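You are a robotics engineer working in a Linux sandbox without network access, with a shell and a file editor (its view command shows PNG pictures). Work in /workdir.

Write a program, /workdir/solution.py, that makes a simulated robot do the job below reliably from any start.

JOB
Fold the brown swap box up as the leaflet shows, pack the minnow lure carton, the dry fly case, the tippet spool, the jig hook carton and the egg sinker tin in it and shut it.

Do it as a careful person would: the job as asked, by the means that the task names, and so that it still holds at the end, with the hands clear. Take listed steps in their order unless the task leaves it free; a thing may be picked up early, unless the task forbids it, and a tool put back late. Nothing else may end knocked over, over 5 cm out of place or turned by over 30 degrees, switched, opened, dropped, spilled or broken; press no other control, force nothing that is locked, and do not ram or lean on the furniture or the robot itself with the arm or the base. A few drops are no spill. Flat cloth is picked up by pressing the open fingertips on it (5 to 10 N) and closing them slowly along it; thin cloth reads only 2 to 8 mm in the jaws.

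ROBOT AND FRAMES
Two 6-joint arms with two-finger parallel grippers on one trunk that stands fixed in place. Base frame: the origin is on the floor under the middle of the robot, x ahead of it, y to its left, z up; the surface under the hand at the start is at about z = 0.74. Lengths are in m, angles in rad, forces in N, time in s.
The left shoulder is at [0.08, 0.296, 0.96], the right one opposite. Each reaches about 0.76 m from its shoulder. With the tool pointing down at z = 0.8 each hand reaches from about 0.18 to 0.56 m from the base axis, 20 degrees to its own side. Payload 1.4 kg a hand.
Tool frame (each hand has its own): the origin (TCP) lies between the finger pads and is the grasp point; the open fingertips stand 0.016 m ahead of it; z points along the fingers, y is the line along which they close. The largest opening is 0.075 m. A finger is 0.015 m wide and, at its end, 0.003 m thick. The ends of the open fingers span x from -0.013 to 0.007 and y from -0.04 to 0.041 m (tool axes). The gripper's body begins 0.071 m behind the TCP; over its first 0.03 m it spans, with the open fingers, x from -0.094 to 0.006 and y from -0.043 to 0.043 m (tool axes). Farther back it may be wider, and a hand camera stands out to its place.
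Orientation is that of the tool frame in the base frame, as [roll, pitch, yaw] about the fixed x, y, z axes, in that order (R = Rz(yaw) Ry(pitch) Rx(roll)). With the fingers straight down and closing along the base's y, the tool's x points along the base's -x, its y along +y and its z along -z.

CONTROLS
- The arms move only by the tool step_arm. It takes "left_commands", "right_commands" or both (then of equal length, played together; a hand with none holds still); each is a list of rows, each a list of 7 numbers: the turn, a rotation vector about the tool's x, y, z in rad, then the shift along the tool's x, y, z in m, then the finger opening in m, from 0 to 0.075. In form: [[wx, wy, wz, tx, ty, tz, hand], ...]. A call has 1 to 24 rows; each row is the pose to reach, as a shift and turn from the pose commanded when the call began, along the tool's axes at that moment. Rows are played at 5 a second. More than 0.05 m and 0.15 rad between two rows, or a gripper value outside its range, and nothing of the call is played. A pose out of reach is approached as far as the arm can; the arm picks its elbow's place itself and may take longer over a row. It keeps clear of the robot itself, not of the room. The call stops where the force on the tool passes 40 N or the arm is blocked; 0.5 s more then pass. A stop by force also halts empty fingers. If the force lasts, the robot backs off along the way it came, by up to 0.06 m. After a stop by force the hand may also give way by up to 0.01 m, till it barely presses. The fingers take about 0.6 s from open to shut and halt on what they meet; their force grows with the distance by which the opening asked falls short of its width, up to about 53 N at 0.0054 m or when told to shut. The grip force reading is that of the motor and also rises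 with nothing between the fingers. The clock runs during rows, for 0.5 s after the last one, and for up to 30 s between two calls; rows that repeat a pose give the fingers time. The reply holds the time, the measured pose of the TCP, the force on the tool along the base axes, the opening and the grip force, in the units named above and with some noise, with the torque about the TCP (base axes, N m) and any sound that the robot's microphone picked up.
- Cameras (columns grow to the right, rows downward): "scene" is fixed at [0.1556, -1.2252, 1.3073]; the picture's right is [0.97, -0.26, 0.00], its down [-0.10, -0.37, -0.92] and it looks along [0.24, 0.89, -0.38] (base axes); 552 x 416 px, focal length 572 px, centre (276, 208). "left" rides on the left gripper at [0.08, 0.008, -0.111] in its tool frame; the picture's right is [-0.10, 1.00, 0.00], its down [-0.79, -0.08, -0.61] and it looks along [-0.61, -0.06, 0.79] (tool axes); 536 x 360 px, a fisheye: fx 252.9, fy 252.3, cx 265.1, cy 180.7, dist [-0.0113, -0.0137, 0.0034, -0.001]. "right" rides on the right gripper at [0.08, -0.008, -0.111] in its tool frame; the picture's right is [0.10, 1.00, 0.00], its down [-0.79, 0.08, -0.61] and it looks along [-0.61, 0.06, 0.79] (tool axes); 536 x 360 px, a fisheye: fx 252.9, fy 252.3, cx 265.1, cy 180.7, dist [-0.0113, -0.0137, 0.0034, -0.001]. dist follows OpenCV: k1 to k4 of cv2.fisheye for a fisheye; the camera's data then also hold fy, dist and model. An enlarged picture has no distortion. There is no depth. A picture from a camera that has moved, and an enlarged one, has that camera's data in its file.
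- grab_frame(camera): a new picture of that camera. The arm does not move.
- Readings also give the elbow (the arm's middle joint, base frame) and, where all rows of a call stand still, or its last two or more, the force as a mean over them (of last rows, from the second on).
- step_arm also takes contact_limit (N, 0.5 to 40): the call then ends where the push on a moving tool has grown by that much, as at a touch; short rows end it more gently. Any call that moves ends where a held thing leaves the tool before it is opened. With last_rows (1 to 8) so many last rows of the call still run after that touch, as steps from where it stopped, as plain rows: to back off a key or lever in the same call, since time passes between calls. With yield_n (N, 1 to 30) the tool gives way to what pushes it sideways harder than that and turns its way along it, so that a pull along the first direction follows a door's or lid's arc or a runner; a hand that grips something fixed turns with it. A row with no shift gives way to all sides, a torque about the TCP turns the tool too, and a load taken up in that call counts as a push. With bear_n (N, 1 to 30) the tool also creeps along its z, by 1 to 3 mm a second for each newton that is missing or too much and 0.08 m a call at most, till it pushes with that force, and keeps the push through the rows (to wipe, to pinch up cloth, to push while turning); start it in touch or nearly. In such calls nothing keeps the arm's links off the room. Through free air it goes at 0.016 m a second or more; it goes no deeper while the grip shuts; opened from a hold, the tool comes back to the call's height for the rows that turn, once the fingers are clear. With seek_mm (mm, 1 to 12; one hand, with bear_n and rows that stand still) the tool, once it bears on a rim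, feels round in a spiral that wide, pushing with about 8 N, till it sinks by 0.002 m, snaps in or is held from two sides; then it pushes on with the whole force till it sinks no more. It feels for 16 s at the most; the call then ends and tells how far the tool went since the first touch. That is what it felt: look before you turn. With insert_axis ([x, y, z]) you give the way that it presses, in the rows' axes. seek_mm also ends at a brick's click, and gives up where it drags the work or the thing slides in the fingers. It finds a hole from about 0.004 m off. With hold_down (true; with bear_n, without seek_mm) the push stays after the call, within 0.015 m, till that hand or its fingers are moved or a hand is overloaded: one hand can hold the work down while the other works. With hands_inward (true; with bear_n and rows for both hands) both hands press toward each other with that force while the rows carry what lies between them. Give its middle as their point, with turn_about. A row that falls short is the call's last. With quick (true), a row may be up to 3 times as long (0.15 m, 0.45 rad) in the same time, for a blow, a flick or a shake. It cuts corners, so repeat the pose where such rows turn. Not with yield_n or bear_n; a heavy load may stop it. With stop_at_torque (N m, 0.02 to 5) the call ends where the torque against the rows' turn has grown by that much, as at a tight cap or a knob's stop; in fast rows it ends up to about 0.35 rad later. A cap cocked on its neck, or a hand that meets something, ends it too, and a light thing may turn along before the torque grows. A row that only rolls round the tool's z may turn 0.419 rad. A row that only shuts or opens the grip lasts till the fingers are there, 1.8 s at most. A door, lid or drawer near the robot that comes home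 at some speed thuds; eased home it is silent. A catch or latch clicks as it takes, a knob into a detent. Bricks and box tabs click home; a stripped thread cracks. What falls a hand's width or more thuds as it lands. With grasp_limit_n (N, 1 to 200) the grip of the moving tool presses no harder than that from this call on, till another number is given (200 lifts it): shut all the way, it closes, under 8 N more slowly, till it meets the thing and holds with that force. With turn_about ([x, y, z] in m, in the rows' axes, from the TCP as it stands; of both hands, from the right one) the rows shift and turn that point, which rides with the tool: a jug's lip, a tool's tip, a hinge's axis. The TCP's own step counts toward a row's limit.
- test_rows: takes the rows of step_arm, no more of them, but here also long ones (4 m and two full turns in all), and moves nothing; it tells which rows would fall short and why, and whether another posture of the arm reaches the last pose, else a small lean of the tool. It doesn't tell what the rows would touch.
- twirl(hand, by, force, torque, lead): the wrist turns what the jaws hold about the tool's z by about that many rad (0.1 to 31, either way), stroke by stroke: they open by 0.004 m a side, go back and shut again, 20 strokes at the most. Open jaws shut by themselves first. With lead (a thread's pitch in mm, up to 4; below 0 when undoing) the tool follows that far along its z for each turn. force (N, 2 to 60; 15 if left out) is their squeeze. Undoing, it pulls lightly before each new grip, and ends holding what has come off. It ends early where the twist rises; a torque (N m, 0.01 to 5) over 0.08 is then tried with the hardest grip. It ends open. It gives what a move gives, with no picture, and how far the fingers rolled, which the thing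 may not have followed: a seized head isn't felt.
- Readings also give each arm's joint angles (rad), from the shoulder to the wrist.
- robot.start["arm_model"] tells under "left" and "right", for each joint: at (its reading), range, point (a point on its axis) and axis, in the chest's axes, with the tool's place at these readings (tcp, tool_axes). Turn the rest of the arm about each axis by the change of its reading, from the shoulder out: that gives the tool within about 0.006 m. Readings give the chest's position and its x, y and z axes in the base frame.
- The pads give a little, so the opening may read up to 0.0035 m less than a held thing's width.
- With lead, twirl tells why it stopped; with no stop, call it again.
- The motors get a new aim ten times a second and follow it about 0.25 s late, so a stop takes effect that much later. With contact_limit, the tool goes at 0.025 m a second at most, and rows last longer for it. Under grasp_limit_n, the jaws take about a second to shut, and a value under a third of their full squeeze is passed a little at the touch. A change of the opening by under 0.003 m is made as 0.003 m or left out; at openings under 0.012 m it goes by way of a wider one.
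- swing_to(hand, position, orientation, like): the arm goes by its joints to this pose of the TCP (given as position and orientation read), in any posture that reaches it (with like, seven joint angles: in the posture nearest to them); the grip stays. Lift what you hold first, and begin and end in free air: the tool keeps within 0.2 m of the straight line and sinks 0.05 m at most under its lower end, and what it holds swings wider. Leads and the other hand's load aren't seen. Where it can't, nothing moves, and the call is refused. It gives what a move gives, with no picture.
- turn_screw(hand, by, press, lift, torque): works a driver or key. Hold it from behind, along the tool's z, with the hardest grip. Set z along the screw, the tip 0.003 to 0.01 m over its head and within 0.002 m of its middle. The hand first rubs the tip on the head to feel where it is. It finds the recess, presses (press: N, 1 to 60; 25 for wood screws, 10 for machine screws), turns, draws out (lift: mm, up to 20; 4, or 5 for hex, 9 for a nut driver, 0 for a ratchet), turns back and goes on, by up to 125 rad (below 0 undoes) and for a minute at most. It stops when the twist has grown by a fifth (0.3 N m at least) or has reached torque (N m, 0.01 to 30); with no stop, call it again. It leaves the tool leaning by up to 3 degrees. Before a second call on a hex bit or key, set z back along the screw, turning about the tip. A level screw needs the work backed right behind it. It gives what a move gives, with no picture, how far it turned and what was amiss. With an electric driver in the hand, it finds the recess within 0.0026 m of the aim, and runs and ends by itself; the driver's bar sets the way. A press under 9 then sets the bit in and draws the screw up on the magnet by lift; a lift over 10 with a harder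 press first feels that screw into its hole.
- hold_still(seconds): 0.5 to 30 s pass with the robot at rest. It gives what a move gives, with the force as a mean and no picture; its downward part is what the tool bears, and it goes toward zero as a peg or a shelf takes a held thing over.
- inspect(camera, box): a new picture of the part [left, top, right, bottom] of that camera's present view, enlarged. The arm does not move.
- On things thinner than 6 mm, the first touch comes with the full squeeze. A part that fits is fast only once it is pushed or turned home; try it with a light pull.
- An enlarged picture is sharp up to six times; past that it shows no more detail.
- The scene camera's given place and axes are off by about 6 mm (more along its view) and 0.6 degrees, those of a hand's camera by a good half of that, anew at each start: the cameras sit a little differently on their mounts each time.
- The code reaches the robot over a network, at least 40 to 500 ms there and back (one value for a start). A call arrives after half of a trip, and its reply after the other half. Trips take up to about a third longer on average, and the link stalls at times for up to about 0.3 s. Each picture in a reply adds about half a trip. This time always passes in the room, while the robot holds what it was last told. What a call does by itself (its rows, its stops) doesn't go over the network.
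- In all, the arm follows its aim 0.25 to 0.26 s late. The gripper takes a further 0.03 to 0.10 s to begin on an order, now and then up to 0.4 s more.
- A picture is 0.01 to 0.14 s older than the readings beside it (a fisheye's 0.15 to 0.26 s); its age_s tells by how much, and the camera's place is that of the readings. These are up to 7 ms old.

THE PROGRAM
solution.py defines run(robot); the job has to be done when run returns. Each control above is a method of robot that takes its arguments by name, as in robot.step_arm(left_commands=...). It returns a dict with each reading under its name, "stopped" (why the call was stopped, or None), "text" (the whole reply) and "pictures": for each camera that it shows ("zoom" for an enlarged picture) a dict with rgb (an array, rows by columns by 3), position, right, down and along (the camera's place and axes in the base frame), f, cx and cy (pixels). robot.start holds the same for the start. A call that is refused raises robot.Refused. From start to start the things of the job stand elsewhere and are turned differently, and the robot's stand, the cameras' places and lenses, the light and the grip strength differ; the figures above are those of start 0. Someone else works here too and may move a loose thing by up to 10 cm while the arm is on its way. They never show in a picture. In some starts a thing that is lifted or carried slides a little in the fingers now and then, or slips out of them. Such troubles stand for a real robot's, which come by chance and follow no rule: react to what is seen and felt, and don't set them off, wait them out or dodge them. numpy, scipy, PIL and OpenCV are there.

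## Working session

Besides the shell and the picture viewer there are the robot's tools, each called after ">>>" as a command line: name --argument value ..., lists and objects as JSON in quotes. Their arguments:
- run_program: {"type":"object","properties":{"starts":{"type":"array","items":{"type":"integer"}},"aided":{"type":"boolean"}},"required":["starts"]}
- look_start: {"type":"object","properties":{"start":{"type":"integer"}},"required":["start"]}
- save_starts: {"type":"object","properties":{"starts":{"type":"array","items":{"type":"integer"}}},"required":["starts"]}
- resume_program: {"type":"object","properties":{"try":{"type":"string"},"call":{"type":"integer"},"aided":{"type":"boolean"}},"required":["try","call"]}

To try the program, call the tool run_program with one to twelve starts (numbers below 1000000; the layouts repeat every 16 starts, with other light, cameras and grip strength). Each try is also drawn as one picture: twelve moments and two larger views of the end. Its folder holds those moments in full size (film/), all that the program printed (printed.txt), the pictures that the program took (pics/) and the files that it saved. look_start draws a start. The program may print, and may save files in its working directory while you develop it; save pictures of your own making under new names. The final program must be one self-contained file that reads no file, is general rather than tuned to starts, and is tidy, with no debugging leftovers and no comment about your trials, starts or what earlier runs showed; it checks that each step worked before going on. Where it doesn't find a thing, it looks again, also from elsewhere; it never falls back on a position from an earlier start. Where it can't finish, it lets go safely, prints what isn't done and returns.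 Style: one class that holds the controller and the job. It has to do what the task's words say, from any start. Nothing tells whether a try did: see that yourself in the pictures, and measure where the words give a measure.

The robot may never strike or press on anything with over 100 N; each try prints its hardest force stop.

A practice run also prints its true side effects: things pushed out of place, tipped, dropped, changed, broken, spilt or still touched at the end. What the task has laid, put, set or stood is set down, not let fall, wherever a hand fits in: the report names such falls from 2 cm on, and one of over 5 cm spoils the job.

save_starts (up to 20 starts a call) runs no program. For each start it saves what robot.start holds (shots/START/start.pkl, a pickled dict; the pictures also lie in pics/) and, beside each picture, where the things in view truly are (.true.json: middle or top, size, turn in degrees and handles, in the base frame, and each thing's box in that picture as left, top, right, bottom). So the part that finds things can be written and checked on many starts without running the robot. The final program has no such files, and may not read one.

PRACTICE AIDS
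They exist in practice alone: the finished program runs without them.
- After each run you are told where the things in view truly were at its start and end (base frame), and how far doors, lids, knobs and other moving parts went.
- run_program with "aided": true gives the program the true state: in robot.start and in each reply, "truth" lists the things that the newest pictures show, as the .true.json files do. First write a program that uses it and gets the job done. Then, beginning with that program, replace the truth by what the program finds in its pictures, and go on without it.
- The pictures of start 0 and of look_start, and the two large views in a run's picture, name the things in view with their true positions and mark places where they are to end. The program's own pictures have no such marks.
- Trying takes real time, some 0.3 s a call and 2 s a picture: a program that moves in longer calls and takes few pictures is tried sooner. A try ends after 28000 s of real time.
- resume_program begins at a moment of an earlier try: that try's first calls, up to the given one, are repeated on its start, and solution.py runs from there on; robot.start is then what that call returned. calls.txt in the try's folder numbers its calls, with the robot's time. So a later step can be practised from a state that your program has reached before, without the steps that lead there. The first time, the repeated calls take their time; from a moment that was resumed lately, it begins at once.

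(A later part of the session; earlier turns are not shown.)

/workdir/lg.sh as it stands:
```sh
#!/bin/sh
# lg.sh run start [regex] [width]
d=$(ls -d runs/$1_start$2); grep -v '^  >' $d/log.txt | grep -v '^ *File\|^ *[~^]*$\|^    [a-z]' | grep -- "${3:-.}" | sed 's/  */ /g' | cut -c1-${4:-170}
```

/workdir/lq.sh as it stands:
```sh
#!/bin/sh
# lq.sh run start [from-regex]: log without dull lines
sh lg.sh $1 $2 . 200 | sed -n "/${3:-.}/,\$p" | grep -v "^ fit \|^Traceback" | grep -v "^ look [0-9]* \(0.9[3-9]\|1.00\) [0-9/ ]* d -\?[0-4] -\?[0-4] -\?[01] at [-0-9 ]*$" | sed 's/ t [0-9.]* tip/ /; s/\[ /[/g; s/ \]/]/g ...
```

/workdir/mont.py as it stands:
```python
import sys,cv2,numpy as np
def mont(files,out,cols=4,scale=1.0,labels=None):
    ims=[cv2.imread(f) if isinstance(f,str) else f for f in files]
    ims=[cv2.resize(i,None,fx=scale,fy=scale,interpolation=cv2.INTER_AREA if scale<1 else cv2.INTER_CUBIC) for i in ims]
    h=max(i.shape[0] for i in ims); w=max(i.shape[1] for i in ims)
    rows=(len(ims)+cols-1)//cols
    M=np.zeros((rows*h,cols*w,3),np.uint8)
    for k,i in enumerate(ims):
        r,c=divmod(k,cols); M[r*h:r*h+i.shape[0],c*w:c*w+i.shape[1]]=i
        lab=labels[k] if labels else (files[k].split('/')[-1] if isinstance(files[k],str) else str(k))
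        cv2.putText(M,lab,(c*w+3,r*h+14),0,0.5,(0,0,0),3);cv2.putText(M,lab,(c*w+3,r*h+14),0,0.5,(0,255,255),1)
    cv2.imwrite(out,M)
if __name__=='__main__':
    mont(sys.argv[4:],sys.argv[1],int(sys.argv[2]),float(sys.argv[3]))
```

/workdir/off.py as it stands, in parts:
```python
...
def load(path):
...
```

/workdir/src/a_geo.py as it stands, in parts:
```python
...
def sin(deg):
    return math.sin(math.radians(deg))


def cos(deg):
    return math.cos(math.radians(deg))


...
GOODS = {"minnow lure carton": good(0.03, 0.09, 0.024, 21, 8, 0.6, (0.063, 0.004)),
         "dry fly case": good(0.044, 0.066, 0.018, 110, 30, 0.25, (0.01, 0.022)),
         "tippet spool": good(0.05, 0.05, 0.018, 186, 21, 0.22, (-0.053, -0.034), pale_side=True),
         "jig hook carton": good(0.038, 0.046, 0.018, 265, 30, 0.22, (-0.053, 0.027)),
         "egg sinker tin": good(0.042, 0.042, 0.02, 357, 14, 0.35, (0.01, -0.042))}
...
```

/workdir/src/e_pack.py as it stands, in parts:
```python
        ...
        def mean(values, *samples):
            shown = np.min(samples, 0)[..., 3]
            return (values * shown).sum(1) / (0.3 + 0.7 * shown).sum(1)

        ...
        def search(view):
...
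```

```bash
cd /workdir && sh lq.sh 057 24 "== fold_back" | head -50
```

```text
===== fold_back
 look 0408 0.88 351/411 316/350 d -0 -2 -0 at 407 -186 -10 
 remark arrange 0.01 [0.41 -0.189 0.]
 look 0422 0.87 310/371 111/113 d 1 -1 -0 at 411 -190 -0 
# 425 arc right  [4.4 -267.3 85.3] miss [4.4 -2.9 2.9] [-0.3 -1.2 -0.4] F [2.7 -6. -1.5] gap 0.0 grip 41.1
# 429 up right  [-1.7 -44.9 186.8] miss [-1.7 4.3 -1.9] [0.7 0.5 0.5] F [3.3 -3.1 -0.6] gap 0.0 grip 41.8
 look 0433 0.92 lead 51 d -0 11 0 at 411 -179 -0 back 43/? lid 5/4
 remark arrange 0.012 [0.41 -0.164 -10.]
 look 0441 0.83 lead 29 d -5 -12 -1 at 405 -177 -11 back 43/43 lid 4/?
 look 0447 0.82 237/329 327/358 d -1 0 0 at 404 -177 -11 
# 454 backed left  [-2.7 76.2 36.6] miss [-4.2 -2.7 -4.3] [0.6 0.3 -0.2] F [-0.6 2. 11.3] gap 0.0122 grip 4.1
# 456 raised right  [0.5 -67.8 50.4] miss [-1.1 -9. -4.1] [-1.7 0.6 -0.7] F [-0.8 -8. 4.8] gap 0.0706 grip 2.0
# 458 stood right  [0.3 -67.2 51.1] miss [-1.3 -8.4 -3.4] [-1.7 0.6 -0.6] F [-1.6 -7.1 4.8] gap 0.0706 grip 2.1
 look 0469 0.89 lead 76 d -3 -7 1 at 402 -183 -10 back 48/47 lid 23/24
MARK fold_back 470 827.1 real 1278 cpu 35
===== fold_wings
 look 0475 0.85 215/249 312/374 d 1 -1 -0 at 403 -184 -10 
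 remark arrange 0.015 [0.41 -0.181 -50.]
 look 0484 0.56 lead 3 d 0 0 0 at 410 -181 -50 back 48/46 lid 24/?
 look 0484 0.58 lead 8 span 110 d -13 -10 0 at 397 -191 -50 back 58/46 lid 12/?
 look 0488 0.71 51/98 187/236 d 11 5 -0 at 408 -186 -50 
# 492 gripped right  [118.7 -146.4 147.2] miss [-0.6 -1. -1.8] [-0.1 0.2 0.1] F [0. -1.7 -0.3] gap 0.0022 grip 54.7
# 495 twisted right  [77. -135.4 152.] miss [-1.4 1.6 -0.5] [0.3 0.4 -1.1] F [3.9 -0.4 -0.2] gap 0.0022 grip 55.3
 remark arrange 0.015 [0.408 -0.186 -50.025]
 look 0499 0.76 lead 18 d 0 3 -0 at 409 -183 -50 back 44/? lid 14/?
 remark fit right -0.006
 look 0503 0.59 83/122 187/335 d 1 8 0 at 410 -176 -50 
 remark fit right -0.006
# 510 gripped right  [-112.7 -171. 137.4] miss [2. -4. 2.2] [0. -0.5 -0.6] F [-2.7 0.9 1.8] gap 0.0 grip 38.1
 look 0514 0.68 lead 3 d 2 -1 0 at 412 -176 -50 wingN 11/1
 look 0518 0.49 lead 6 d 0 0 0 at 412 -176 -50 wingN 11/1
 look 0518 0.50 lead 9 span 110 d 0 0 0 at 412 -176 -50 wingN 11/1
 look 0521 0.49 lead 10 d 0 0 0 at 412 -176 -50 wingN 11/1
 look 0521 0.49 lead 2 span 110 d 0 0 0 at 412 -176 -50 wingN 11/1
 remark TROUBLE the box is not to be made out
 look 0527 0.53 lead 2 d 0 0 0 at 412 -176 -50 back 44/12 lid 13/31 wingN 11/1
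 look 0527 0.49 lead 3 span 110 d 0 0 0 at 412 -176 -50 back 44/12 lid 13/31 wingN 11/1
 look 0528 0.43 lead 1 d 0 0 0 at 412 -176 -50 back 44/12 lid 13/31 wingN 11/1
 look 0528 0.43 lead 3 span 110 d 0 0 0 at 412 -176 -50 back 44/12 lid 13/31 wingN 11/1
 look 0529 0.50 lead 3 d 0 0 0 at 412 -176 -50 back 44/12 lid 13/31 wingN 11/1
 look 0529 0.50 lead 0 span 110 d 0 0 0 at 412 -176 -50 back 44/12 lid 13/31 wingN 11/1
 remark TROUBLE the box is not to be made out
 look 0530 0.51 lead 4 d 0 0 0 at 412 -176 -50 back 44/12 lid 13/31 wingN 11/1
 look 0530 0.55 lead 2 span 110 d 0 0 0 at 412 -176 -50 back 44/12 lid 13/31 wingN 11/1
 look 0531 0.50 lead 4 d 0 0 0 at 412 -176 -50 back 44/12 lid 13/31 wingN 11/1
 look 0531 0.45 lead 2 span 110 d 0 0 0 at 412 -176 -50 back 44/12 lid 13/31 wingN 11/1
 look 0532 0.55 lead 3 d 0 0 0 at 412 -176 -50 back 44/12 lid 13/31 wingN 11/1
 look 0532 0.54 lead 3 span 110 d 0 0 0 at 412 -176 -50 back 44/12 lid 13/31 wingN 11/1
 remark TROUBLE the box is not to be made out
GAVE UP
```

```bash
cd /workdir && ls runs/057_start24/ | grep "o_04[89]\|o_05\|s_04[89]\|s_05" | tr '\n' ' '; d=runs/057_start24; python3 mont.py v/a.jpg 3 0.62 $d/o_0484_scene.jpg $d/o_0488_scene.jpg $d/o_0499_scene.jpg $d/o_0503_scene.jpg $d/o_0503_right.jpg $d/o_0532_scene.jpg
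```

```text
o_0484_scene.jpg o_0488_right.jpg o_0488_scene.jpg o_0499_scene.jpg o_0503_right.jpg o_0503_scene.jpg o_0514_right.jpg o_0514_scene.jpg o_0518_right.jpg o_0518_scene.jpg o_0521_right.jpg o_0521_scene.jpg o_0527_scene.jpg o_0528_scene.jpg o_0529_scene.jpg o_0530_scene.jpg o_0531_scene.jpg o_0532_scene.jpg s_0496_twisted.jpg 
```

View /workdir/v/a.jpg

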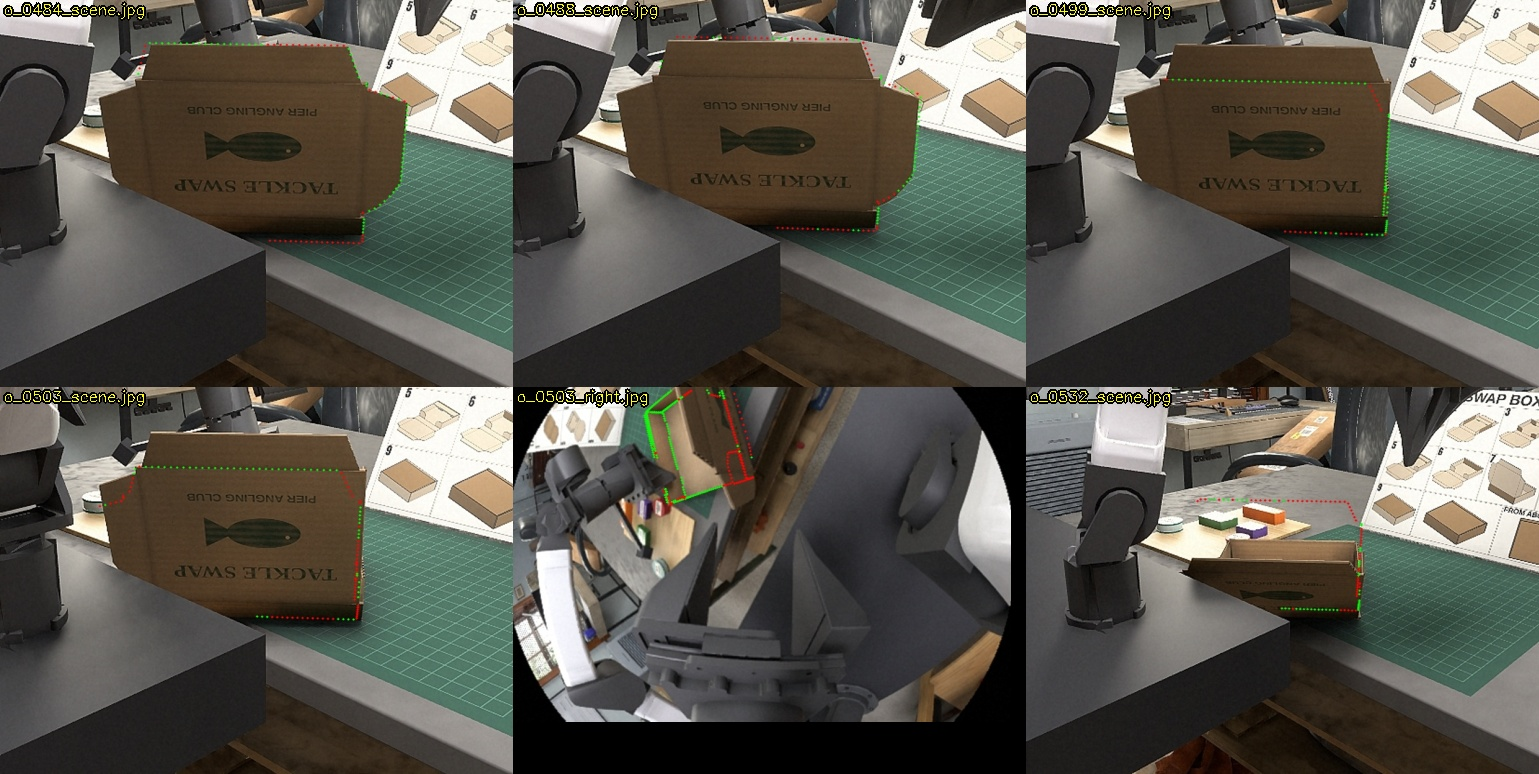

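```bash
cd /workdir && sh lg.sh 057 26 . 170 | sed -n '/== pack/,$p' | grep -v "^ look\|^ fit" | head -60; ls runs/057_start26/ | grep "^s_0[678]" | tr '\n' ' '
```

```text
===== pack
 remark arrange 0.004 [ 0.36 -0.212 -10. ]
 spot 572 l minnow 0.86 [11. -9.] -1 [ 41. 347.]
 spot 572 l dry fl -0.60 [21. -5.] -5 [-40. 377.]
 spot 572 l tippet 0.96 [ 6. -13.] 0 [ 50. 254.]
 spot 572 l jig ho 0.96 [ 9. -7.] -2 [-35. 283.]
 spot 572 l egg si -0.10 [ -7. -24.] 0 [-162. 307.]
 spot 575 l minnow 0.93 [ 7. -12.] -4 [ 38. 343.]
 spot 575 l dry fl 0.81 [ 8. -10.] -2 [-52. 370.]
 spot 575 l tippet 1.03 [ 5. -13.] 0 [ 48. 253.]
 spot 575 l jig ho -0.41 [ 3. -19.] -4 [-39. 270.]
 spot 575 l egg si 1.01 [ 6. -6.] 0 [-152. 327.]
 spot 578 l jig ho 0.98 [ 7. -10.] -2 [-35. 278.]
 spot 578 l egg si -0.10 [-10. -22.] 0 [-163. 308.]
 spot 579 s egg si 0.75 [ 8. -13.] 0 [-145. 323.]
 spot 582 l egg si 1.09 [ 8. -6.] 0 [-148. 329.]
 spot 585 l minnow 0.86 [ 9. -15.] 2 [ 41. 339.]
# 592 astride left t 1325.9 tip [ 41.5 339.7 13.7] miss [0.8 0.5 0.6] [ 0. -0.3 0.1] F [ 6.2 -0.4 -2. ] gap 0.058 grip 0.0
# 593 grasp left t 1328.2 tip [ 40.2 336.7 13.4] miss [-1.3 -2.1 0.1] [-0.1 0.3 -0.1] F [-3.3 0.3 0.1] gap 0.0302 grip 0.7
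# 604 laid left t 1347.0 tip [66. 2.4 12.1] miss [ 2.6 -2. 10. ] [-0.8 -0.5 -0.1] F [-3. 3.2 3.8] gap 0.0294 grip 6.6
 spot 609 l minnow 0.86 [-6. -8.] -2 [63. 16.]
 spot 612 l dry fl 0.77 [ 11. -14.] 6 [-46. 370.]
 spot 615 l dry fl 0.92 [ 7. -14.] -1 [-49. 370.]
# 625 astride left t 1376.3 tip [-49.3 370.4 12.8] miss [-0.3 0.8 -0.3] [-0. 0.2 -0.1] F [ 3.4 0.2 -2.5] gap 0.0715 grip 0.0
# 626 grasp left t 1378.6 tip [-46.3 369.2 14.5] miss [ 2.1 -0.7 1.3] [ 0. -0.5 0.1] F [-2.7 1.8 -0.1] gap 0.0445 grip 0.0
# 637 laid left t 1397.8 tip [ 9.5 23. 13.3] miss [ 2.5 0.8 11.1] [-0.3 -0.4 0.6] F [-0.9 0.8 4.6] gap 0.0437 grip 5.9
 spot 642 l dry fl -0.97 [-8. -9.] -1 [ 8. 34.]
 spot 645 l dry fl -0.90 [-4. -6.] 2 [ 8. 35.]
 spot 648 l dry fl -0.79 [-5. -4.] 3 [ 6. 35.]
 spot 649 s dry fl -0.10 [-21. -20.] -18 [-8. 18.]
 spot 652 l dry fl -0.16 [64. 16.] -10 [67. 66.]
 spot 655 l dry fl 0.82 [-4. -6.] 2 [ 5. 33.]
 spot 658 l tippet 1.05 [ 5. -11.] 0 [ 50. 257.]
# 669 astride left t 1447.2 tip [ 50.3 257.1 13.7] miss [0.3 0.4 0.1] [ 0.1 -0.1 0.1] F [-3. 4.4 1.2] gap 0.0749 grip 0.1
# 670 grasp left t 1449.5 tip [ 51.4 253.1 12.7] miss [ 0.6 -3.5 -0.9] [-0.4 -0.3 -0.3] F [ 2.3 -3.1 1.1] gap 0.0494 grip 7.9
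# 679 laid left t 1465.8 tip [-52.8 -32.4 7.1] miss [0.3 1.8 5. ] [-0.2 0.2 -0. ] F [-0.4 -0.2 3.9] gap 0.0494 grip 8.4
 spot 684 l tippet 1.07 [-2. -5.] 0 [-54. -27.]
 spot 687 l jig ho 0.66 [ 7. -21.] 4 [-32. 272.]
# 695 astride left t 1488.0 tip [-32.4 271.5 13.3] miss [-0.4 0.2 0.7] [ 0.1 0. -0.1] F [-0.7 0.4 2.8] gap 0.0663 grip 0.0
# 696 grasp left t 1490.5 tip [-30.3 272.8 10.3] miss [ 1.6 1.4 -2.4] [-0.1 0. 0.6] F [-2.9 1.7 3.3] gap 0.0382 grip 10.7
# 706 laid left t 1506.8 tip [-56.2 30.5 5.2] miss [-2.7 4.2 3.1] [ 0.7 0.2 -0.1] F [ 2.5 -2.8 5.3] gap 0.038 grip 9.5
 spot 711 l jig ho 0.87 [-2. -9.] -1 [-55. 45.]
 spot 714 l egg si 0.69 [ 7. -8.] 0 [-156. 329.]
# 723 astride left t 1531.6 tip [-155.2 329.4 16.4] miss [0.3 0.3 1.2] [-0. -0.5 -0.3] F [ 0.3 0.9 -3.7] gap 0.0699 grip 0.0
# 724 grasp left t 1534.3 tip [-156.4 330.4 13.4] miss [-1.1 1.7 -1.8] [0.2 1.1 0.6] F [-4.8 0.1 2.1] gap 0.0416 grip 9.3
# 735 laid left t 1553.5 tip [ 9.6 -41.2 13.4] miss [-0.4 1. 11.2] [-0.1 -0.3 0.1] F [-3.7 5. 4.3] gap 0.0416 grip 8.8
 spot 740 l egg si 0.99 [-5. -6.] 0 [ 11. -37.]
 spot 743 l dry fl -0.97 [ 1. -2.] -4 [10. 37.]
 spot 746 l dry fl -0.88 [-3. -5.] 1 [ 8. 34.]
 spot 749 l dry fl -0.79 [-5. -1.] -4 [ 6. 36.]
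 spot 750 s dry fl -0.10 [-13. -17.] -8 [ 0. 21.]
 spot 753 l dry fl -0.13 [68. 17.] -14 [73. 67.]
 spot 756 l dry fl 0.81 [-2. -5.] -3 [ 9. 33.]
# 768 astride left t 1606.5 tip [ 9.8 32.5 7.2] miss [ 0.9 -1. -0.6] [-0.1 -0.1 0.1] F [-2. 1.6 0.9] gap 0.058 grip 0.0
# 769 grasp left t 1608.8 tip [ 7.6 35.6 6.6] miss [-0.8 2.7 -1.4] [-0.1 0.4 0.2] F [ 2.8 -3.5 0.4] gap 0.0437 grip 10.8
# 779 laid left t 1622.0 tip [ 5. 26. 7.1] miss [-1.4 4.4 5. ] [0.4 0.5 0.2] F [-4.6 6.6 5.1] gap 0.0437 grip 10.7
 spot 784 l dry fl 1.00 [-10. -9.] -3 [ 5. 25.]
 spot 787 l minnow 0.76 [ -7. -15.] -3 [63. 8.]
# 800 astride left t 1648.8 tip [62.4 9.7 10.9] miss [-0.8 2.1 -3.3] [0.4 0.3 0.3] F [-3.8 4.2 3.1] gap 0.0437 grip 0.0
# 801 grasp left t 1651.6 tip [65.9 3.6 15.5] miss [ 1.5 -4.4 2.5] [-1.2 -0.6 -0.4] F [ 1.5 -1.4 1.2] gap 0.0296 grip 7.7
s_0605_laid.jpg s_0627_grasp.jpg s_0638_laid.jpg s_0671_grasp.jpg s_0680_laid.jpg s_0697_grasp.jpg s_0707_laid.jpg s_0725_grasp.jpg s_0736_laid.jpg s_0770_grasp.jpg s_0780_laid.jpg s_0802_grasp.jpg s_0809_laid.jpg s_0844_grasp.jpg s_0854_laid.jpg 
```

```bash
cd /workdir && sh lg.sh 057 26 . 170 | sed -n '/== pack/,$p' | sed -n '/^# 801/,$p' | head -42; for s in 9 25 26 21 39 17 18 30 47; do echo "$s: $(sh lg.sh 057 $s laid | sed 's/.*tip \[ *//; s/\].*//' | awk '{printf "(%.0f %.0f %.0f) ", $1,$2,$3}')"; done; d=runs/057_start26; python3 mont.py v/a.jpg 3 0.8 $d/s_0605_laid.jpg $d/s_0707_laid.jpg $d/s_0809_laid.jpg $d/s_0844_grasp.jpg $d/s_0854_laid.jpg $(ls $d/pics/*left.png | tail -25 | head -1)
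```

```text
# 801 grasp left t 1651.6 tip [65.9 3.6 15.5] miss [ 1.5 -4.4 2.5] [-1.2 -0.6 -0.4] F [ 1.5 -1.4 1.2] gap 0.0296 grip 7.7
 look 0804 0.73 244/333 d 3 1 0 at 364 -219 -10 
# 808 laid left t 1661.7 tip [67.7 1.7 15.3] miss [ 4.2 -2.9 13.2] [-1.1 -1.1 0. ] F [-1.3 2.3 4.1] gap 0.0294 grip 6.9
 spot 813 l minnow 0.87 [-10. -24.] -3 [67. -5.]
 spot 816 l jig ho -0.90 [-1. -4.] -1 [-55. 49.]
 spot 819 l jig ho -0.95 [-3. -3.] 3 [-56. 49.]
 spot 822 l jig ho -0.89 [-4. -4.] -2 [-58. 48.]
 spot 823 s jig ho -0.10 [-19. -20.] -11 [-71. 31.]
 spot 826 l jig ho -0.10 [-20. -20.] -23 [-72. 29.]
 spot 829 l jig ho 0.94 [-7. -5.] -4 [-61. 47.]
# 842 astride left t 1714.7 tip [-60.6 47.7 6.6] miss [ 0.5 1.2 -0.5] [ 0.2 0.1 -0.1] F [-4.2 5.3 0.2] gap 0.0515 grip 0.1
# 843 grasp left t 1717.2 tip [-55.4 42.2 12.7] miss [ 4.5 -4.9 5.6] [-1.2 -0.9 0.1] F [-1.1 2.5 -1.1] gap 0.0216 grip 0.0
 look 0846 0.72 254/353 d -1 1 0 at 364 -220 -10 
# 853 laid left t 1730.8 tip [-59. 31.3 12.8] miss [ 0.7 4.4 10.6] [ 0.5 -0.1 0.3] F [ 2.6 -3.2 9.6] gap 0.0174 grip 11.3
 spot 858 l jig ho 0.34 [ -3. -61.] 65 [-53. -20.]
 spot 861 l jig ho 0.33 [ 9. -23.] -0 [-47. 17.]
 spot 864 l jig ho 0.26 [ -1. -23.] -3 [-58. 16.]
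 spot 865 s jig ho 0.54 [ -1. -58.] 82 [-51. -18.]
 spot 868 l jig ho -0.10 [-17. -74.] 60 [-65. -38.]
 spot 871 l jig ho 0.30 [ -1. -51.] -80 [-52. -11.]
 spot 874 l jig ho 0.46 [ 0. -56.] 71 [-47. -18.]
 spot 875 s jig ho 0.64 [ -2. -60.] 87 [-51. -20.]
 spot 879 l jig ho -0.57 [ -8. -58.] 72 [-57. -20.]
 spot 884 l jig ho -0.10 [-24. -74.] 52 [-70. -38.]
 spot 888 l jig ho 0.52 [ -0. -59.] 86 [-48. -19.]
 spot 889 s jig ho 0.64 [ -2. -60.] 88 [-51. -20.]
 spot 892 l jig ho 0.28 [ 10. -69.] 68 [-37. -28.]
 spot 893 s jig ho 0.65 [ -2. -58.] 84 [-52. -18.]
 spot 896 l jig ho 0.30 [ 4. -13.] -6 [-54. 26.]
 spot 898 l jig ho 0.31 [ 4. -13.] -6 [-54. 26.]
 spot 902 l jig ho 0.10 [ 41. 291.] 16 [-70. 332.]
 spot 905 l jig ho 0.42 [ 6. -55.] 7 [-43. -14.]
 spot 906 s jig ho 0.54 [ -2. -59.] 88 [-51. -19.]
 spot 909 l jig ho -0.10 [-18. -75.] 67 [-65. -38.]
 spot 912 l jig ho 0.30 [ -3. -51.] -80 [-53. -11.]
 spot 915 l jig ho 0.47 [ 2. -57.] 75 [-47. -18.]
 spot 916 s jig ho 0.64 [ -2. -57.] 84 [-52. -17.]
 spot 920 l jig ho -0.55 [ -7. -56.] 70 [-56. -17.]
 spot 925 l jig ho -0.10 [-23. -72.] 49 [-69. -36.]
 spot 929 l jig ho 0.52 [ -1. -59.] 83 [-49. -20.]
 spot 930 s jig ho 0.64 [ -2. -58.] 84 [-52. -18.]
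 spot 933 l jig ho 0.27 [ 11. -70.] 66 [-36. -28.]
9: (65 6 8) (1 23 6) (-55 30 6) (2 -42 10) (-57 -43 15) 
25: (66 3 12) (9 20 8) (-52 27 17) (-55 -43 7) (14 -49 17) 
26: (66 2 12) (10 23 13) (-53 -32 7) (-56 30 5) (10 -41 13) (5 26 7) (68 2 15) (-59 31 13) 
21: (62 2 7) (9 22 5) (-54 -34 8) (-55 27 5) (6 -41 7) 
39: (64 1 12) (8 22 7) (-53 -39 10) (-53 28 6) (13 -44 13) 
17: (61 0 13) (7 23 6) (-54 -36 10) (-55 28 10) (8 -38 11) (6 26 15) 
18: (61 4 5) (6 23 4) (-53 -34 6) (-53 28 7) (14 -45 12) (14 -45 13) 
30: (70 -1 22) (6 20 7) (-54 -39 10) (-53 28 11) (8 -47 15) (67 -1 19) 
47: (63 4 8) (6 22 5) (-56 -33 6) (-58 27 6) (6 -39 6) 
```

View /workdir/v/a.jpg

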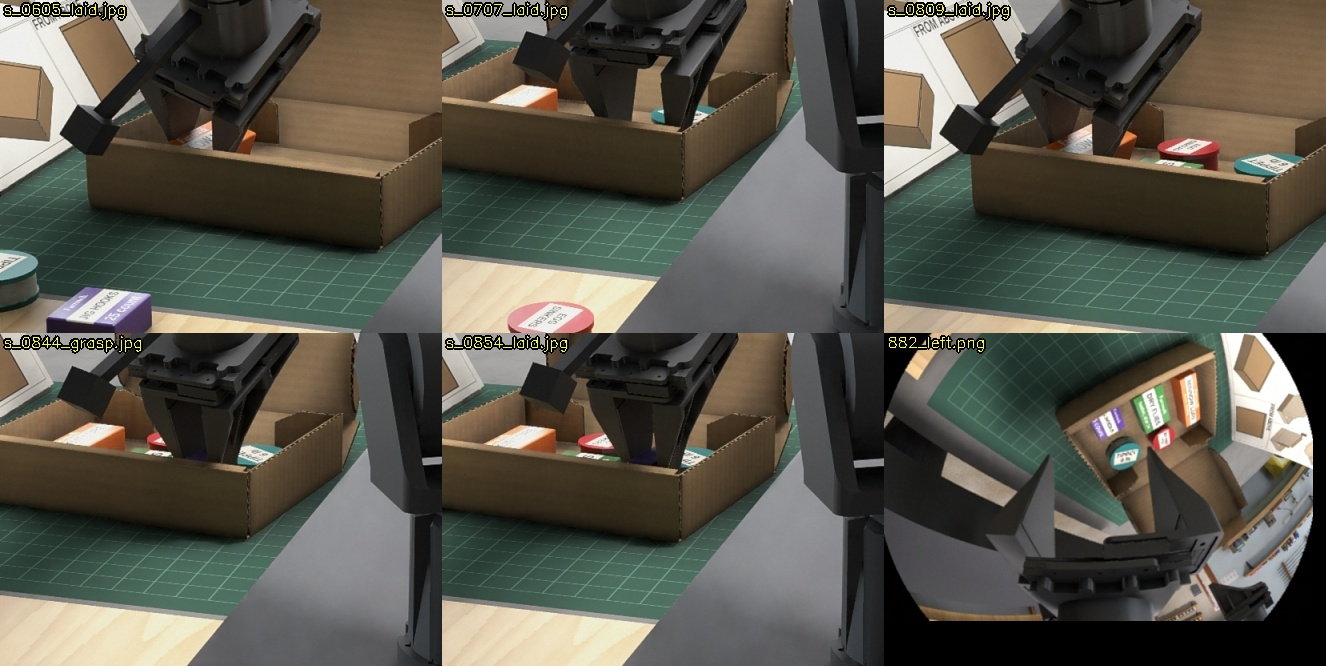

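```bash
cd /workdir && cat > t29.py <<'EOF'
"""box estimate against truth through a run: t29.py RUN START [from]"""
import pickle,glob,sys,numpy as np,re
for s in sys.argv[2].split(','):
    out=[]
    for f in sorted(glob.glob('runs/%s_start%s/[mg]_*.pkl'%(sys.argv[1],s)),key=lambda f:re.search(r'_(\d{4})',f.split('/')[-1]).group(1)):
        d=pickle.load(open(f,'rb')); t=d['truth'].get('brown swap box')
        if d['n']<int(sys.argv[3]) or d['n']>int(sys.argv[4]) or t['n']<d['n']-1: continue
        e=(d['x'][:3]-(*t['centre'][:2],.74))*1e3
        out.append('%s%d(%.0f %.0f %.0f)'%(f.split('/')[-1][0],d['n'],*e))
    print(s,' '.join(out[::int(sys.argv[5]) if len(sys.argv)>5 else 1]))
EOF
python3 t29.py 057 26 0 860; sh lg.sh 057 26 look 170 | sed -n '/look 05[67]/,$p' | head -12; python3 - <<'EOF'
import pickle,numpy as np
for n in (609,711,787,816):
    d=pickle.load(open('/workdir/runs/057_start26/g_%04d.pkl'%n,'rb')); T=d['truth']; b=T['brown swap box']; a=np.radians(b['yaw']-180); R=np.array([[np.cos(a),-np.sin(a)],[np.sin(a),np.cos(a)]])
    print(n,[(k[:4],((np.array(t['centre'][:2])-b['centre'][:2])@R*1e3).round()) for k,t in T.items() if k[:3] in('min','dry','tip','jig','egg')])
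EOF
```

```text
26 g49(-4 -13 0) g52(-3 -12 0) g55(-4 -13 0) g56(-5 -9 1) g59(-4 -10 1) m65(-4 -10 1) m81(-3 -11 1) m85(-3 -11 1) m96(7 -10 1) m101(-3 -10 1) m108(-4 -9 1) m137(-2 -10 1) m144(-4 -8 1) m157(-2 -10 1) m161(-3 -11 1) m172(-11 -10 1) m176(-4 -11 1) m188(-4 -11 1) m192(-5 -12 1) m205(-3 -12 1) m210(-5 -12 1) m217(-4 -11 1) m242(-5 -12 1) m247(-2 -11 1) m255(-4 -12 1) m262(-3 -11 1) m275(-10 -11 1) m280(-3 -11 1) m287(-4 -10 1) m295(-2 -10 1) m303(-4 -9 1) m310(-3 -9 1) m318(-12 -12 0) m322(-3 -10 0) m327(-10 -12 0) m334(-8 -12 0) m346(0 -10 0) m351(-3 -11 0) m358(-3 -10 0) m366(-3 -12 0) m375(-9 -11 0) m383(-3 -10 0) m392(-5 -12 0) m396(-2 -10 0) m435(-4 -9 -0) m445(-3 -9 -0) m453(-2 -12 -0) m465(-2 -17 -0) m473(-3 -2 -0) m478(-2 -10 -0) m500(-1 -3 -0) m507(-2 -11 -0) m513(-3 -10 -0) m519(1 -8 -0) m523(-3 -9 -0) m533(-4 -13 -0) m538(-2 -10 -0) m548(-4 -12 -0) m552(-3 -11 -0) m570(-7 -8 -0) g572(-2 -9 -0) g575(-2 -9 -0) g578(-4 -8 -0) g579(-3 -10 -0) g582(-2 -9 -0) g585(-4 -8 -0) m597(-4 -8 -0) g609(-6 -12 -0) g612(-6 -10 -0) g615(-5 -10 -0) m630(-5 -10 -0) g642(-9 -12 -0) g645(-5 -10 -0) g648(-4 -9 -0) g649(-4 -10 -0) g652(-1 -9 -0) g655(-2 -9 -0) g658(-2 -8 -0) m674(-2 -8 -0) g684(-3 -10 -0) g687(-3 -9 -0) m699(-3 -9 -0) g711(-5 -11 -0) g714(-1 -11 -0) m728(-1 -11 -0) g740(-4 -9 -0) g743(-2 -9 -0) g746(-4 -9 -0) g749(-4 -8 -0) g750(-3 -10 -0) g753(-2 -9 -0) g756(-3 -9 -0) m772(-3 -9 -0) g784(-9 -13 -0) g787(-5 -11 -0) m804(-6 -10 -0) g813(-7 -11 -0) g816(-4 -10 -0) g819(-4 -9 -0) g822(-3 -9 -0) g823(-3 -10 -0) g826(-2 -8 -0) g829(-3 -10 -0) m846(-3 -11 -0) g858(-3 -11 -0)
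 look 0570 0.87 lead 11 d 5 -1 -0 at 365 -213 -10 back 40/? lid 19/21
 look 0597 0.78 263/337 d -0 -1 1 at 363 -213 -9 
 look 0630 0.72 233/325 d 1 1 0 at 363 -215 -9 
 look 0674 0.77 262/339 d -1 -1 -0 at 364 -216 -10 
 look 0699 0.76 269/353 d -1 0 -0 at 363 -216 -10 
 look 0728 0.74 244/328 d -3 1 1 at 363 -217 -10 
 look 0772 0.71 231/325 d -1 -0 0 at 363 -218 -9 
 look 0804 0.73 244/333 d 3 1 0 at 364 -219 -10 
 look 0846 0.72 254/353 d -1 1 0 at 364 -220 -10 
 look 0939 0.79 lead 10 d -2 -0 -0 at 364 -220 -10 back 38/38 lid 21/21
 look 0943 0.82 266/346 388/452 d 0 -1 -0 at 364 -221 -10 
 look 0957 0.80 lead inf d -2 -2 -0 at 358 -189 -10 back 41/? lid 17/21
609 [('minn', array([64., 10.])), ('dry ', array([-49., 373.])), ('tipp', array([ 50., 256.])), ('jig ', array([-37., 282.])), ('egg ', array([-148.,  331.]))]
711 [('minn', array([63., 10.])), ('dry ', array([ 9., 30.])), ('tipp', array([-54., -32.])), ('jig ', array([-56.,  44.])), ('egg ', array([-149.,  332.]))]
787 [('minn', array([64., 10.])), ('dry ', array([ 7., 21.])), ('tipp', array([-54., -32.])), ('jig ', array([-56.,  44.])), ('egg ', array([ 12., -40.]))]
816 [('minn', array([68.,  6.])), ('dry ', array([ 7., 21.])), ('tipp', array([-54., -31.])), ('jig ', array([-55.,  45.])), ('egg ', array([ 12., -40.]))]
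```

```bash
cd /workdir && cat > t30.py <<'EOF'
"""true places of goods after the first laying, from their slots"""
import pickle,glob,sys,numpy as np
exec(open('src/a_geo.py').read())
np.set_printoptions(suppress=True,linewidth=200)
R_={n:[] for n in GOODS}
for run in sorted(glob.glob('runs/%s_start*'%sys.argv[1])):
    got={}
    for f in sorted(glob.glob(run+'/g_*.pkl')):
        d=pickle.load(open(f,'rb')); T=d['truth']; b=T['brown swap box']; a=np.radians(b['yaw']-180); R=np.array([[np.cos(a),-np.sin(a)],[np.sin(a),np.cos(a)]])
        for n in GOODS:
            p=(np.array(T[n]['centre'][:2])-b['centre'][:2])@R
            if n not in got and np.abs(p).max()<.1: got[n]=(*((p-GOODS[n].slot)*1e3),0 if GOODS[n].round else (T[n]['yaw']-b['yaw'])%180-90); R_[n].append(got[n])
    if len(sys.argv)>2: print(run[5:],' '.join('%s(%3.0f %3.0f %2.0f)'%(n[0],*got[n]) for n in GOODS if n in got))
for n in GOODS:
    a=np.array(R_[n]); print(n[:6],len(a),'mean',a.mean(0).round(1),'sd',a.std(0).round(1),'min',a.min(0).round(),'max',a.max(0).round())
EOF
python3 t30.py '05[567]' v
```

```text
055_start0 m(  2   8 -1) d(  4   6 -1) t(  2  16  0) j(  4  10  0) e(  4   8  0)
055_start1 
055_start14 m( -3  -6  2) d( -6   6  0) t( -2   4  0) j( -3  15  0) e(  4  -3  0)
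055_start2 m( -1  -2 -1) d(  1  -1  0) t( -0   0  0) j( -0  -1  0) e( -1  -6  0)
055_start23 m( -1   6  1) d( -2   3  0) t( 59 -10  0) j( -2   6  0) e(-56   3  0)
055_start8 m( -1   3  1) d( -4   1  1) t( -0   2  0) j( -2   6 -1) e(  0   0  0)
056_start1 m( -1  -1  2) d(-11   3  2) t(  0   2  0) j( -4  -3  1) e( -1   1  0)
056_start10 m(  4   6  1) d(  7   9  1) t(  0  -2  0) j( -5   3 -4) e(  2   0  0)
056_start11 m(  3   5  0) d(  2   7 -1) t(  4   5  0) j(  1  12 -1) e(  5   8  0)
056_start12 m( -2  -1 -1) d(  1  -1  0) t( -1  -6  0) j( -1  -1  1) e( -0  -1  0)
056_start13 m( -1  -0  0) d( -1   2  0) t(  0   1  0) j( -2   4  0) e(  1  -0  0)
056_start3 m(  3   7  0) d(  2   5 -3) t(  2  14  0) j(  5   7 -3) e(  4   8  0)
056_start4 m( -1   3  0) d( -3   3 -3) t( -2   4  0) j( -5   3  1) e( -0   7  0)
056_start5 m( -0   1  0) d( -2   6  0) t(  0  13  0) j(  2   4 -4) e( -1   2  0)
056_start6 m( -1   6  1) d( -1   4 -3) t(  0   2  0) j( -1   4  0) e( -1   2  0)
056_start9 m(  3   4  0) d(  0   4  0)
057_start17 m( -1  -0  0) d( -4   4  0) t( -1   2  0) j( -0   7  0) e( -2  11  0)
057_start18 m( -0   0 -1) d( -2   4  0) t( -0   3  0) j( -1   5  0) e(  3 -14  0)
057_start21 m( -1   5  0) d( -2   7  1) t( -1   6  0) j( -3   6  0) e( -3  11  0)
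057_start24 
057_start25 m( -0   4  1) d( -0   3 -2) t( -1  -4  0) j( -1   1  1) e( -2   1  0)
057_start26 m(  1   6  1) d( -1   9  2) t( -2   3  0) j( -3  17 -2) e(  2   2  0)
057_start30 m( -3   1  2) d( -3  -0  0) t(  0   0  0) j(  1   4  0) e( -1  -8  0)
057_start39 m( -1   2  0) d( -1   4  0) t( -2  -2  0) j( -1   2  0) e(  1   4  0)
057_start47 m(  0   1  1) d( -4   1  0) t( -1   3  0) j( -3   4  0) e( -3   7  0)
057_start9 m( -1   5  0) d( -7   3  0) t( -0  -8  0) j( -1   4  1) e( -7   8  0)
minnow 24 mean [-0.1  2.6  0.4] sd [1.8 3.4 0.9] min [-3. -6. -1.] max [4. 8. 2.]
dry fl 24 mean [-1.6  3.8 -0.2] sd [3.5 2.7 1.3] min [-11.  -1.  -3.] max [7. 9. 2.]
tippet 23 mean [2.4 2.2 0. ] sd [12.2  6.2  0. ] min [ -2. -10.   0.] max [59. 16.  0.]
jig ho 23 mean [-0.9  5.2 -0.4] sd [2.4 4.5 1.4] min [-5. -3. -4.] max [ 5. 17.  1.]
egg si 23 mean [-2.3  2.3  0. ] sd [11.8  6.   0. ] min [-56. -14.   0.] max [ 5. 11.  0.]
```

```bash
cd /workdir && sh lg.sh 057 25 . 150 | sed -n '/== pack/,/== shut/p' | grep -v "^ look\|^ fit\|^ spot" | head -24; sh lg.sh 057 30 . 150 | sed -n '/== pack/,/== shut/p' | grep -v "^ look\|^ fit\|astride" | awk '/^ spot/{printf "%s%s:%s:%s ", $2,$3,substr($4,1,3),($4=="minnow"||$4=="tippet")?$5:$6; next}{print ""; print}' | cut -c1-420 | grep -v '^$'
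```

```text
===== pack
 remark arrange -0.007 [ 0.385 -0.177 -10. ]
 remark arrange -0.005 [ 0.385 -0.177 -10. ]
# 630 astride left t 1275.6 tip [ 42. 241.7 11.5] miss [ 0.4 -0.1 -0.7] [-0.1 -0.2 0.1] F [-6.4 2.2 1.8] gap 0.058 grip 0.1
# 631 grasp left t 1277.8 tip [ 41.5 240.8 12.6] miss [-0.3 -0.8 0.4] [ 0.4 -0.1 -0.3] F [-2.2 2. 0.5] gap 0.0302 grip 1.0
# 641 laid left t 1292.4 tip [66.4 3.4 11.9] miss [ 3.2 -1.1 9.8] [-0.6 -0.2 0.3] F [ 0.8 -1.6 3.3] gap 0.0292 grip 12.0
# 660 astride left t 1317.1 tip [-47.7 280. 11.9] miss [-0.8 0.6 -0.4] [-0.1 0.3 0. ] F [-3.8 0.3 1.6] gap 0.072 grip 0.0
# 661 grasp left t 1319.3 tip [-48.3 279.6 11.4] miss [-1.6 0.4 -0.9] [0.2 0. 0. ] F [ 2.9 -1.4 0.5] gap 0.0448 grip 3.0
# 670 laid left t 1333.3 tip [ 8.9 19.9 7.6] miss [-1.5 -1.7 5.6] [-0.2 -0.1 0. ] F [-0.7 2. 2.7] gap 0.0442 grip 6.7
 remark fit left 0.0
# 686 astride left t 1356.7 tip [-215.2 310.9 19.4] miss [ 0.3 -0.1 0.9] [-0. 0. 0.] F [-1.1 0.3 4.2] gap 0.075 grip 0.1
# 687 grasp left t 1359.1 tip [-217.2 309.5 15.3] miss [-2.3 -0.8 -1.5] [-0.1 -0.2 -0.7] F [0.8 0.9 0.4] gap 0.051 grip 15.1
# 689 STOP stopped in row 3 (left hand): the held thing left the tool; the commanded pose is now the 
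 remark sync left True
 remark sync right True
# 706 astride left t 1381.5 tip [-117.8 193.4 12. ] miss [-1.4 -0.2 -0.4] [ 0.1 -0. -0.1] F [ 3.2 -1.8 -2.5] gap 0.0656 grip 0.1
# 707 grasp left t 1383.8 tip [-116. 195.3 13.4] miss [0.7 1.4 1. ] [0.1 0.4 0.3] F [ 0.6 -1.6 -0.9] gap 0.0378 grip 0.5
# 715 laid left t 1395.5 tip [-52.5 27.4 17. ] miss [ 0.5 0.5 14.9] [-0.1 0. 0.2] F [ 0. -1.5 6.9] gap 0.0372 grip 6.6
# 734 astride left t 1420.8 tip [-194.3 145.4 20.6] miss [ 1.1 -0.3 0.4] [-0.1 -0.1 0.1] F [-1.2 0.6 -3. ] gap 0.0702 grip 0.0
# 735 grasp left t 1423.1 tip [-195.7 144.4 16.6] miss [-0.4 -1. -0.7] [-0.3 -0.3 0. ] F [ 2.9 -1.8 3.6] gap 0.0436 grip 9.2
# 737 STOP stopped in row 3 (left hand): the held thing left the tool; the commanded pose is now the 
 remark sync left True
 remark sync right True
 remark fit left 0.0
===== pack
 remark arrange -0.009 [ 0.385 -0.2 -10. ]
 remark arrange -0.006 [ 0.385 -0.2 -10. ]
682l:min:0.72 682l:dry:0.91 682l:tip:1.02 682l:jig:0.97 682l:egg:-0.86 685l:min:0.80 685l:dry:0.97 685l:egg:-0.38 688l:egg:0.85 
 remark fit left -0.004
691l:min:0.61 
 remark fit left -0.006
694l:min:0.62 
 remark fit left -0.006
# 703 grasp left t 1376.7 tip [149.4 240.3 18.8] miss [ 1.1 -1.1 2. ] [-0.2 -0.5 0.2] F [ 0.9 -0.2 1.7] gap 0.0343 grip 5.9
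 remark fit left -0.006
# 713 laid left t 1390.4 tip [69.5 -0.9 22.3] miss [ 5.5 -5.9 20.3] [-1.7 -1.3 0.5] F [-5.8 7.8 5.8] gap 0.0293 grip 8.0
718l:min:0.83 
 remark fit left -0.004
721l:dry:0.76 
 remark fit left -0.002
 remark fit left -0.001
724l:dry:0.75 
 remark fit left -0.002
 remark fit left 0.0
# 730 grasp left t 1412.2 tip [ 64.1 281.6 11.1] miss [-0.1 -1. -0.2] [-0.2 -0.1 0.4] F [10.2 -1.1 0.4] gap 0.0437 grip 12.4
 remark fit left -0.002
# 735 laid left t 1421.6 tip [ 5.8 19.7 7. ] miss [-1.6 -2. 5. ] [-0.1 -0.3 -0.1] F [-2.2 1.3 3.4] gap 0.0437 grip 6.0
740l:dry:0.97 
 remark fit left 0.0
743l:tip:1.08 
 remark fit left 0.0
# 754 grasp left t 1446.4 tip [-12.8 188. 13.5] miss [-1.8 0.6 -0.3] [0.1 0.3 0.2] F [-0.2 0.4 2.1] gap 0.0494 grip 13.3
# 765 laid left t 1462.6 tip [-54.3 -38.9 10.1] miss [-2.2 -4.5 8.1] [-0.6 -0.3 -0.6] F [ 1.8 -1.6 4.1] gap 0.0494 grip 6.6
770l:tip:1.06 773l:jig:0.84 
# 781 grasp left t 1482.4 tip [ 60.6 191.8 10.1] miss [ 1.1 1.1 -1.1] [-0. -0.3 -0.2] F [ 8.4 -5.4 -2.5] gap 0.0401 grip 0.0
# 791 laid left t 1495.7 tip [-53. 27.5 10.7] miss [0.1 0.6 8.7] [ 0.2 -0. 0.1] F [-0.2 -0.2 3.8] gap 0.0377 grip 7.0
796l:jig:0.89 799l:egg:0.91 802l:egg:0.92 
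# 811 grasp left t 1521.0 tip [-141.8 273.2 4.8] miss [-0.2 -3.1 -0.7] [-0.4 -0.1 -0.7] F [ 2.8 -0.1 0.1] gap 0.0413 grip 13.2
# 822 laid left t 1537.1 tip [ 8.4 -47. 14.6] miss [ 0.5 -5.1 12.7] [-1.1 -0.5 -0.3] F [1.6 0.1 3.6] gap 0.0408 grip 12.0
827l:egg:-0.95 830l:egg:-0.78 833l:egg:-0.72 834s:egg:-0.10 837l:egg:-0.10 840l:egg:0.77 842l:min:-0.66 842l:dry:0.66 842l:tip:1.00 842l:jig:0.76 842l:egg:0.77 846l:min:0.32 849l:min:-0.53 850s:min:-0.10 853l:min:-0.10 856l:min:-0.53 859l:min:-0.21 860s:min:-0.10 863l:min:-0.45 867l:min:-0.10 871l:min:-0.31 872s:min:-0.10 875l:min:-0.49 876s:min:-0.10 879l:min:0.54 881l:min:0.54 885l:min:0.44 888l:min:-0.52 889s:min:
 remark fit left -0.002
913l:min:0.81 
 remark fit left -0.005
916l:min:0.80 
 remark fit left -0.004
# 929 grasp left t 1715.0 tip [62.3 6.9 20.2] miss [ 2.3 -3.8 5.1] [-0.7 -0.8 -0.1] F [-0.5 2.1 2.4] gap 0.0324 grip 7.0
 remark fit left -0.005
# 939 laid left t 1726.0 tip [67. -1. 19.1] miss [ 3. -5.6 17.1] [-1.4 -1. -0.2] F [ 3.3 -3. 4.4] gap 0.0324 grip 5.8
944l:min:0.86 946l:min:0.85 946l:dry:0.88 946l:tip:1.02 946l:jig:0.93 946l:egg:-0.92 949l:egg:-0.89 952l:egg:-0.72 953s:egg:-0.10 956l:egg:-0.10 959l:egg:0.79 
MARK pack 960 1756.5 real 2685 cpu 110
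===== shut
```

```bash
cd /workdir && sh lg.sh 057 25 . 150 | sed -n '/# 737/,/== shut/p' | grep -v "^ look\|^ fit\|^ spot\|remark" | cut -c1-125; d=runs/057_start25; ls $d | grep grasp | tr '\n' ' '; python3 mont.py v/a.jpg 3 0.8 $d/s_0688_grasp.jpg $d/s_0736_grasp.jpg $(ls $d/s_07[5-9]*_grasp.jpg $d/s_08*_grasp.jpg | head -4); python3 rc.py 057 25 682 690 left
```

```text
# 737 STOP stopped in row 3 (left hand): the held thing left the tool; the commanded pose is now the 
# 755 astride left t 1447.2 tip [-219.5 314.4 17.7] miss [-0.6 0.1 -0.7] [0.1 0.1 0.3] F [-1.4 1.2 -2. ] gap 0.0746 grip 0.0
# 756 grasp left t 1449.3 tip [-215. 313.8 16. ] miss [ 3.1 -1. -0.7] [-0.6 -0.1 0.2] F [-0.9 0. 1.7] gap 0.051 grip 10.1
# 758 STOP stopped in row 3 (left hand): the held thing left the tool; the commanded pose is now the 
# 771 astride left t 1469.2 tip [-196.1 144.5 20.5] miss [ 1.2 -0.4 0.1] [-0.1 -0.2 -0.1] F [-0.8 -1. -2.3] gap 0.0702 grip 0
# 772 grasp left t 1471.5 tip [-197.4 141.8 16.6] miss [-0.6 -2.7 -0.9] [-0.4 -0.2 -0. ] F [-4.1 4.4 3.8] gap 0.0436 grip 7.3
# 774 STOP stopped in row 3 (left hand): the held thing left the tool; the commanded pose is now the 
# 789 astride left t 1495.3 tip [-221.8 313.6 6.7] miss [-0.1 0.1 0.1] [-0.2 0.1 0.1] F [-0.8 0.9 -2. ] gap 0.075 grip 0.1
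# 790 grasp left t 1497.5 tip [-219.7 316.8 6. ] miss [ 2.5 3.1 -0.5] [ 1.1 -0.6 -0.1] F [ 2.5 -0.9 2.1] gap 0.0512 grip 15.6
# 796 laid left t 1510.7 tip [-55.3 -42.9 7.1] miss [-3.9 -8.3 5.1] [-1.5 0.1 -0.6] F [ 2.3 -3.6 2.8] gap 0.0492 grip 6.8
# 811 astride left t 1532.2 tip [-199.2 144.6 21. ] miss [-1.4 0.1 0.4] [ 0.1 0.1 -0.5] F [-0.1 0. -2. ] gap 0.0702 grip 0.1
# 812 grasp left t 1534.4 tip [-197.5 144.6 16.8] miss [ 0.3 -0.1 -0.9] [-0.1 -0.2 0.5] F [ 0.2 -0.6 0.8] gap 0.0434 grip 7.4
# 814 STOP stopped in row 3 (left hand): the held thing left the tool; the commanded pose is now the 
# 828 astride left t 1557.7 tip [-198.5 146.1 15.1] miss [0.1 1.2 0.5] [0.2 0.3 0.1] F [ 0.9 -1.3 -1.9] gap 0.0698 grip 0.0
# 829 grasp left t 1559.9 tip [-200.2 144.7 12.5] miss [-2.1 0.6 -0.5] [ 0.4 -0.3 -0.2] F [-2.2 3.3 1.2] gap 0.0428 grip 7.1
# 839 laid left t 1575.2 tip [ 14.1 -48.7 17.3] miss [ 5.7 -7.8 15.2] [-2. -1.3 -0. ] F [0.4 0.6 3.5] gap 0.0416 grip 6.3
MARK pack 850 1589.2 real 2345 cpu 72
===== shut
s_0632_grasp.jpg s_0662_grasp.jpg s_0688_grasp.jpg s_0708_grasp.jpg s_0736_grasp.jpg s_0757_grasp.jpg s_0773_grasp.jpg s_0791_grasp.jpg s_0813_grasp.jpg s_0830_grasp.jpg 682 tip [236.  166.3  36.9] cmd- [1. 1. 0.] z [-0.2  -0.44 -0.87] yz -7.7 dq [ -4. -11.  11. -13.   5.  -2.] F [ 1.7 -1.5 -1.6] ff [0. 0. 0.] gap 0.075
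683 tip [235.1 167.4  36.4] cmd- [-0. -0.  0.] z [-0.2  -0.44 -0.87] yz -7.7 dq [  6. -10.  10. -11.   5.  -0.] F [ 2.   0.2 -1.6] ff [0. 0. 0.] gap 0.075
684 tip [231.9 167.4  15.8] cmd- [ -2.   1. -16.] z [-0.2  -0.44 -0.88] yz -8.2 dq [  3.  66.  15. -73.   6.  -1.] F [-5.2  4.1 22. ] ff [0. 0. 0.] gap 0.0744
685 tip [231.6 165.9  20.3] cmd- [ 6. -1.  2.] z [-0.21 -0.44 -0.87] yz -8.4 dq [-9. -7. -6. -6. -3. -6.] F [ 0.   0.4 -3.6] ff [0. 0. 0.] gap 0.075
686 tip [234.3 166.5  18.7] cmd- [-1.  3. -4.] z [-0.2  -0.44 -0.87] yz -7.8 dq [ -8.  12.   8. -11.   6.  -6.] F [-1.1  0.3  4.2] ff [0. 0. 0.] gap 0.075
687 tip [232.1 165.5  14.6] cmd- [-1.  2. -3.] z [-0.2  -0.44 -0.87] yz -7.6 dq [ 0. 11.  1. -2.  8. -1.] F [0.8 0.9 0.4] ff [0. 0. 0.] gap 0.051
689 tip [234.1 167.8  50.2] cmd- [  70. -284.   13.] z [-0.2  -0.44 -0.87] yz -8.0 dq [  552.   637. -1044.    72.   149.   570.] F [-2.3 -1.1  0. ] ff [0. 0. 0.] gap 0.0244
690 tip [234.1 167.6  50.2] cmd- [  71. -284.   13.] z [-0.2  -0.44 -0.87] yz -7.9 dq [  551.   637. -1044.    72.   149.   572.] F [0.6 0.  0.4] ff [0. 0. 0.] gap 0.0086
```

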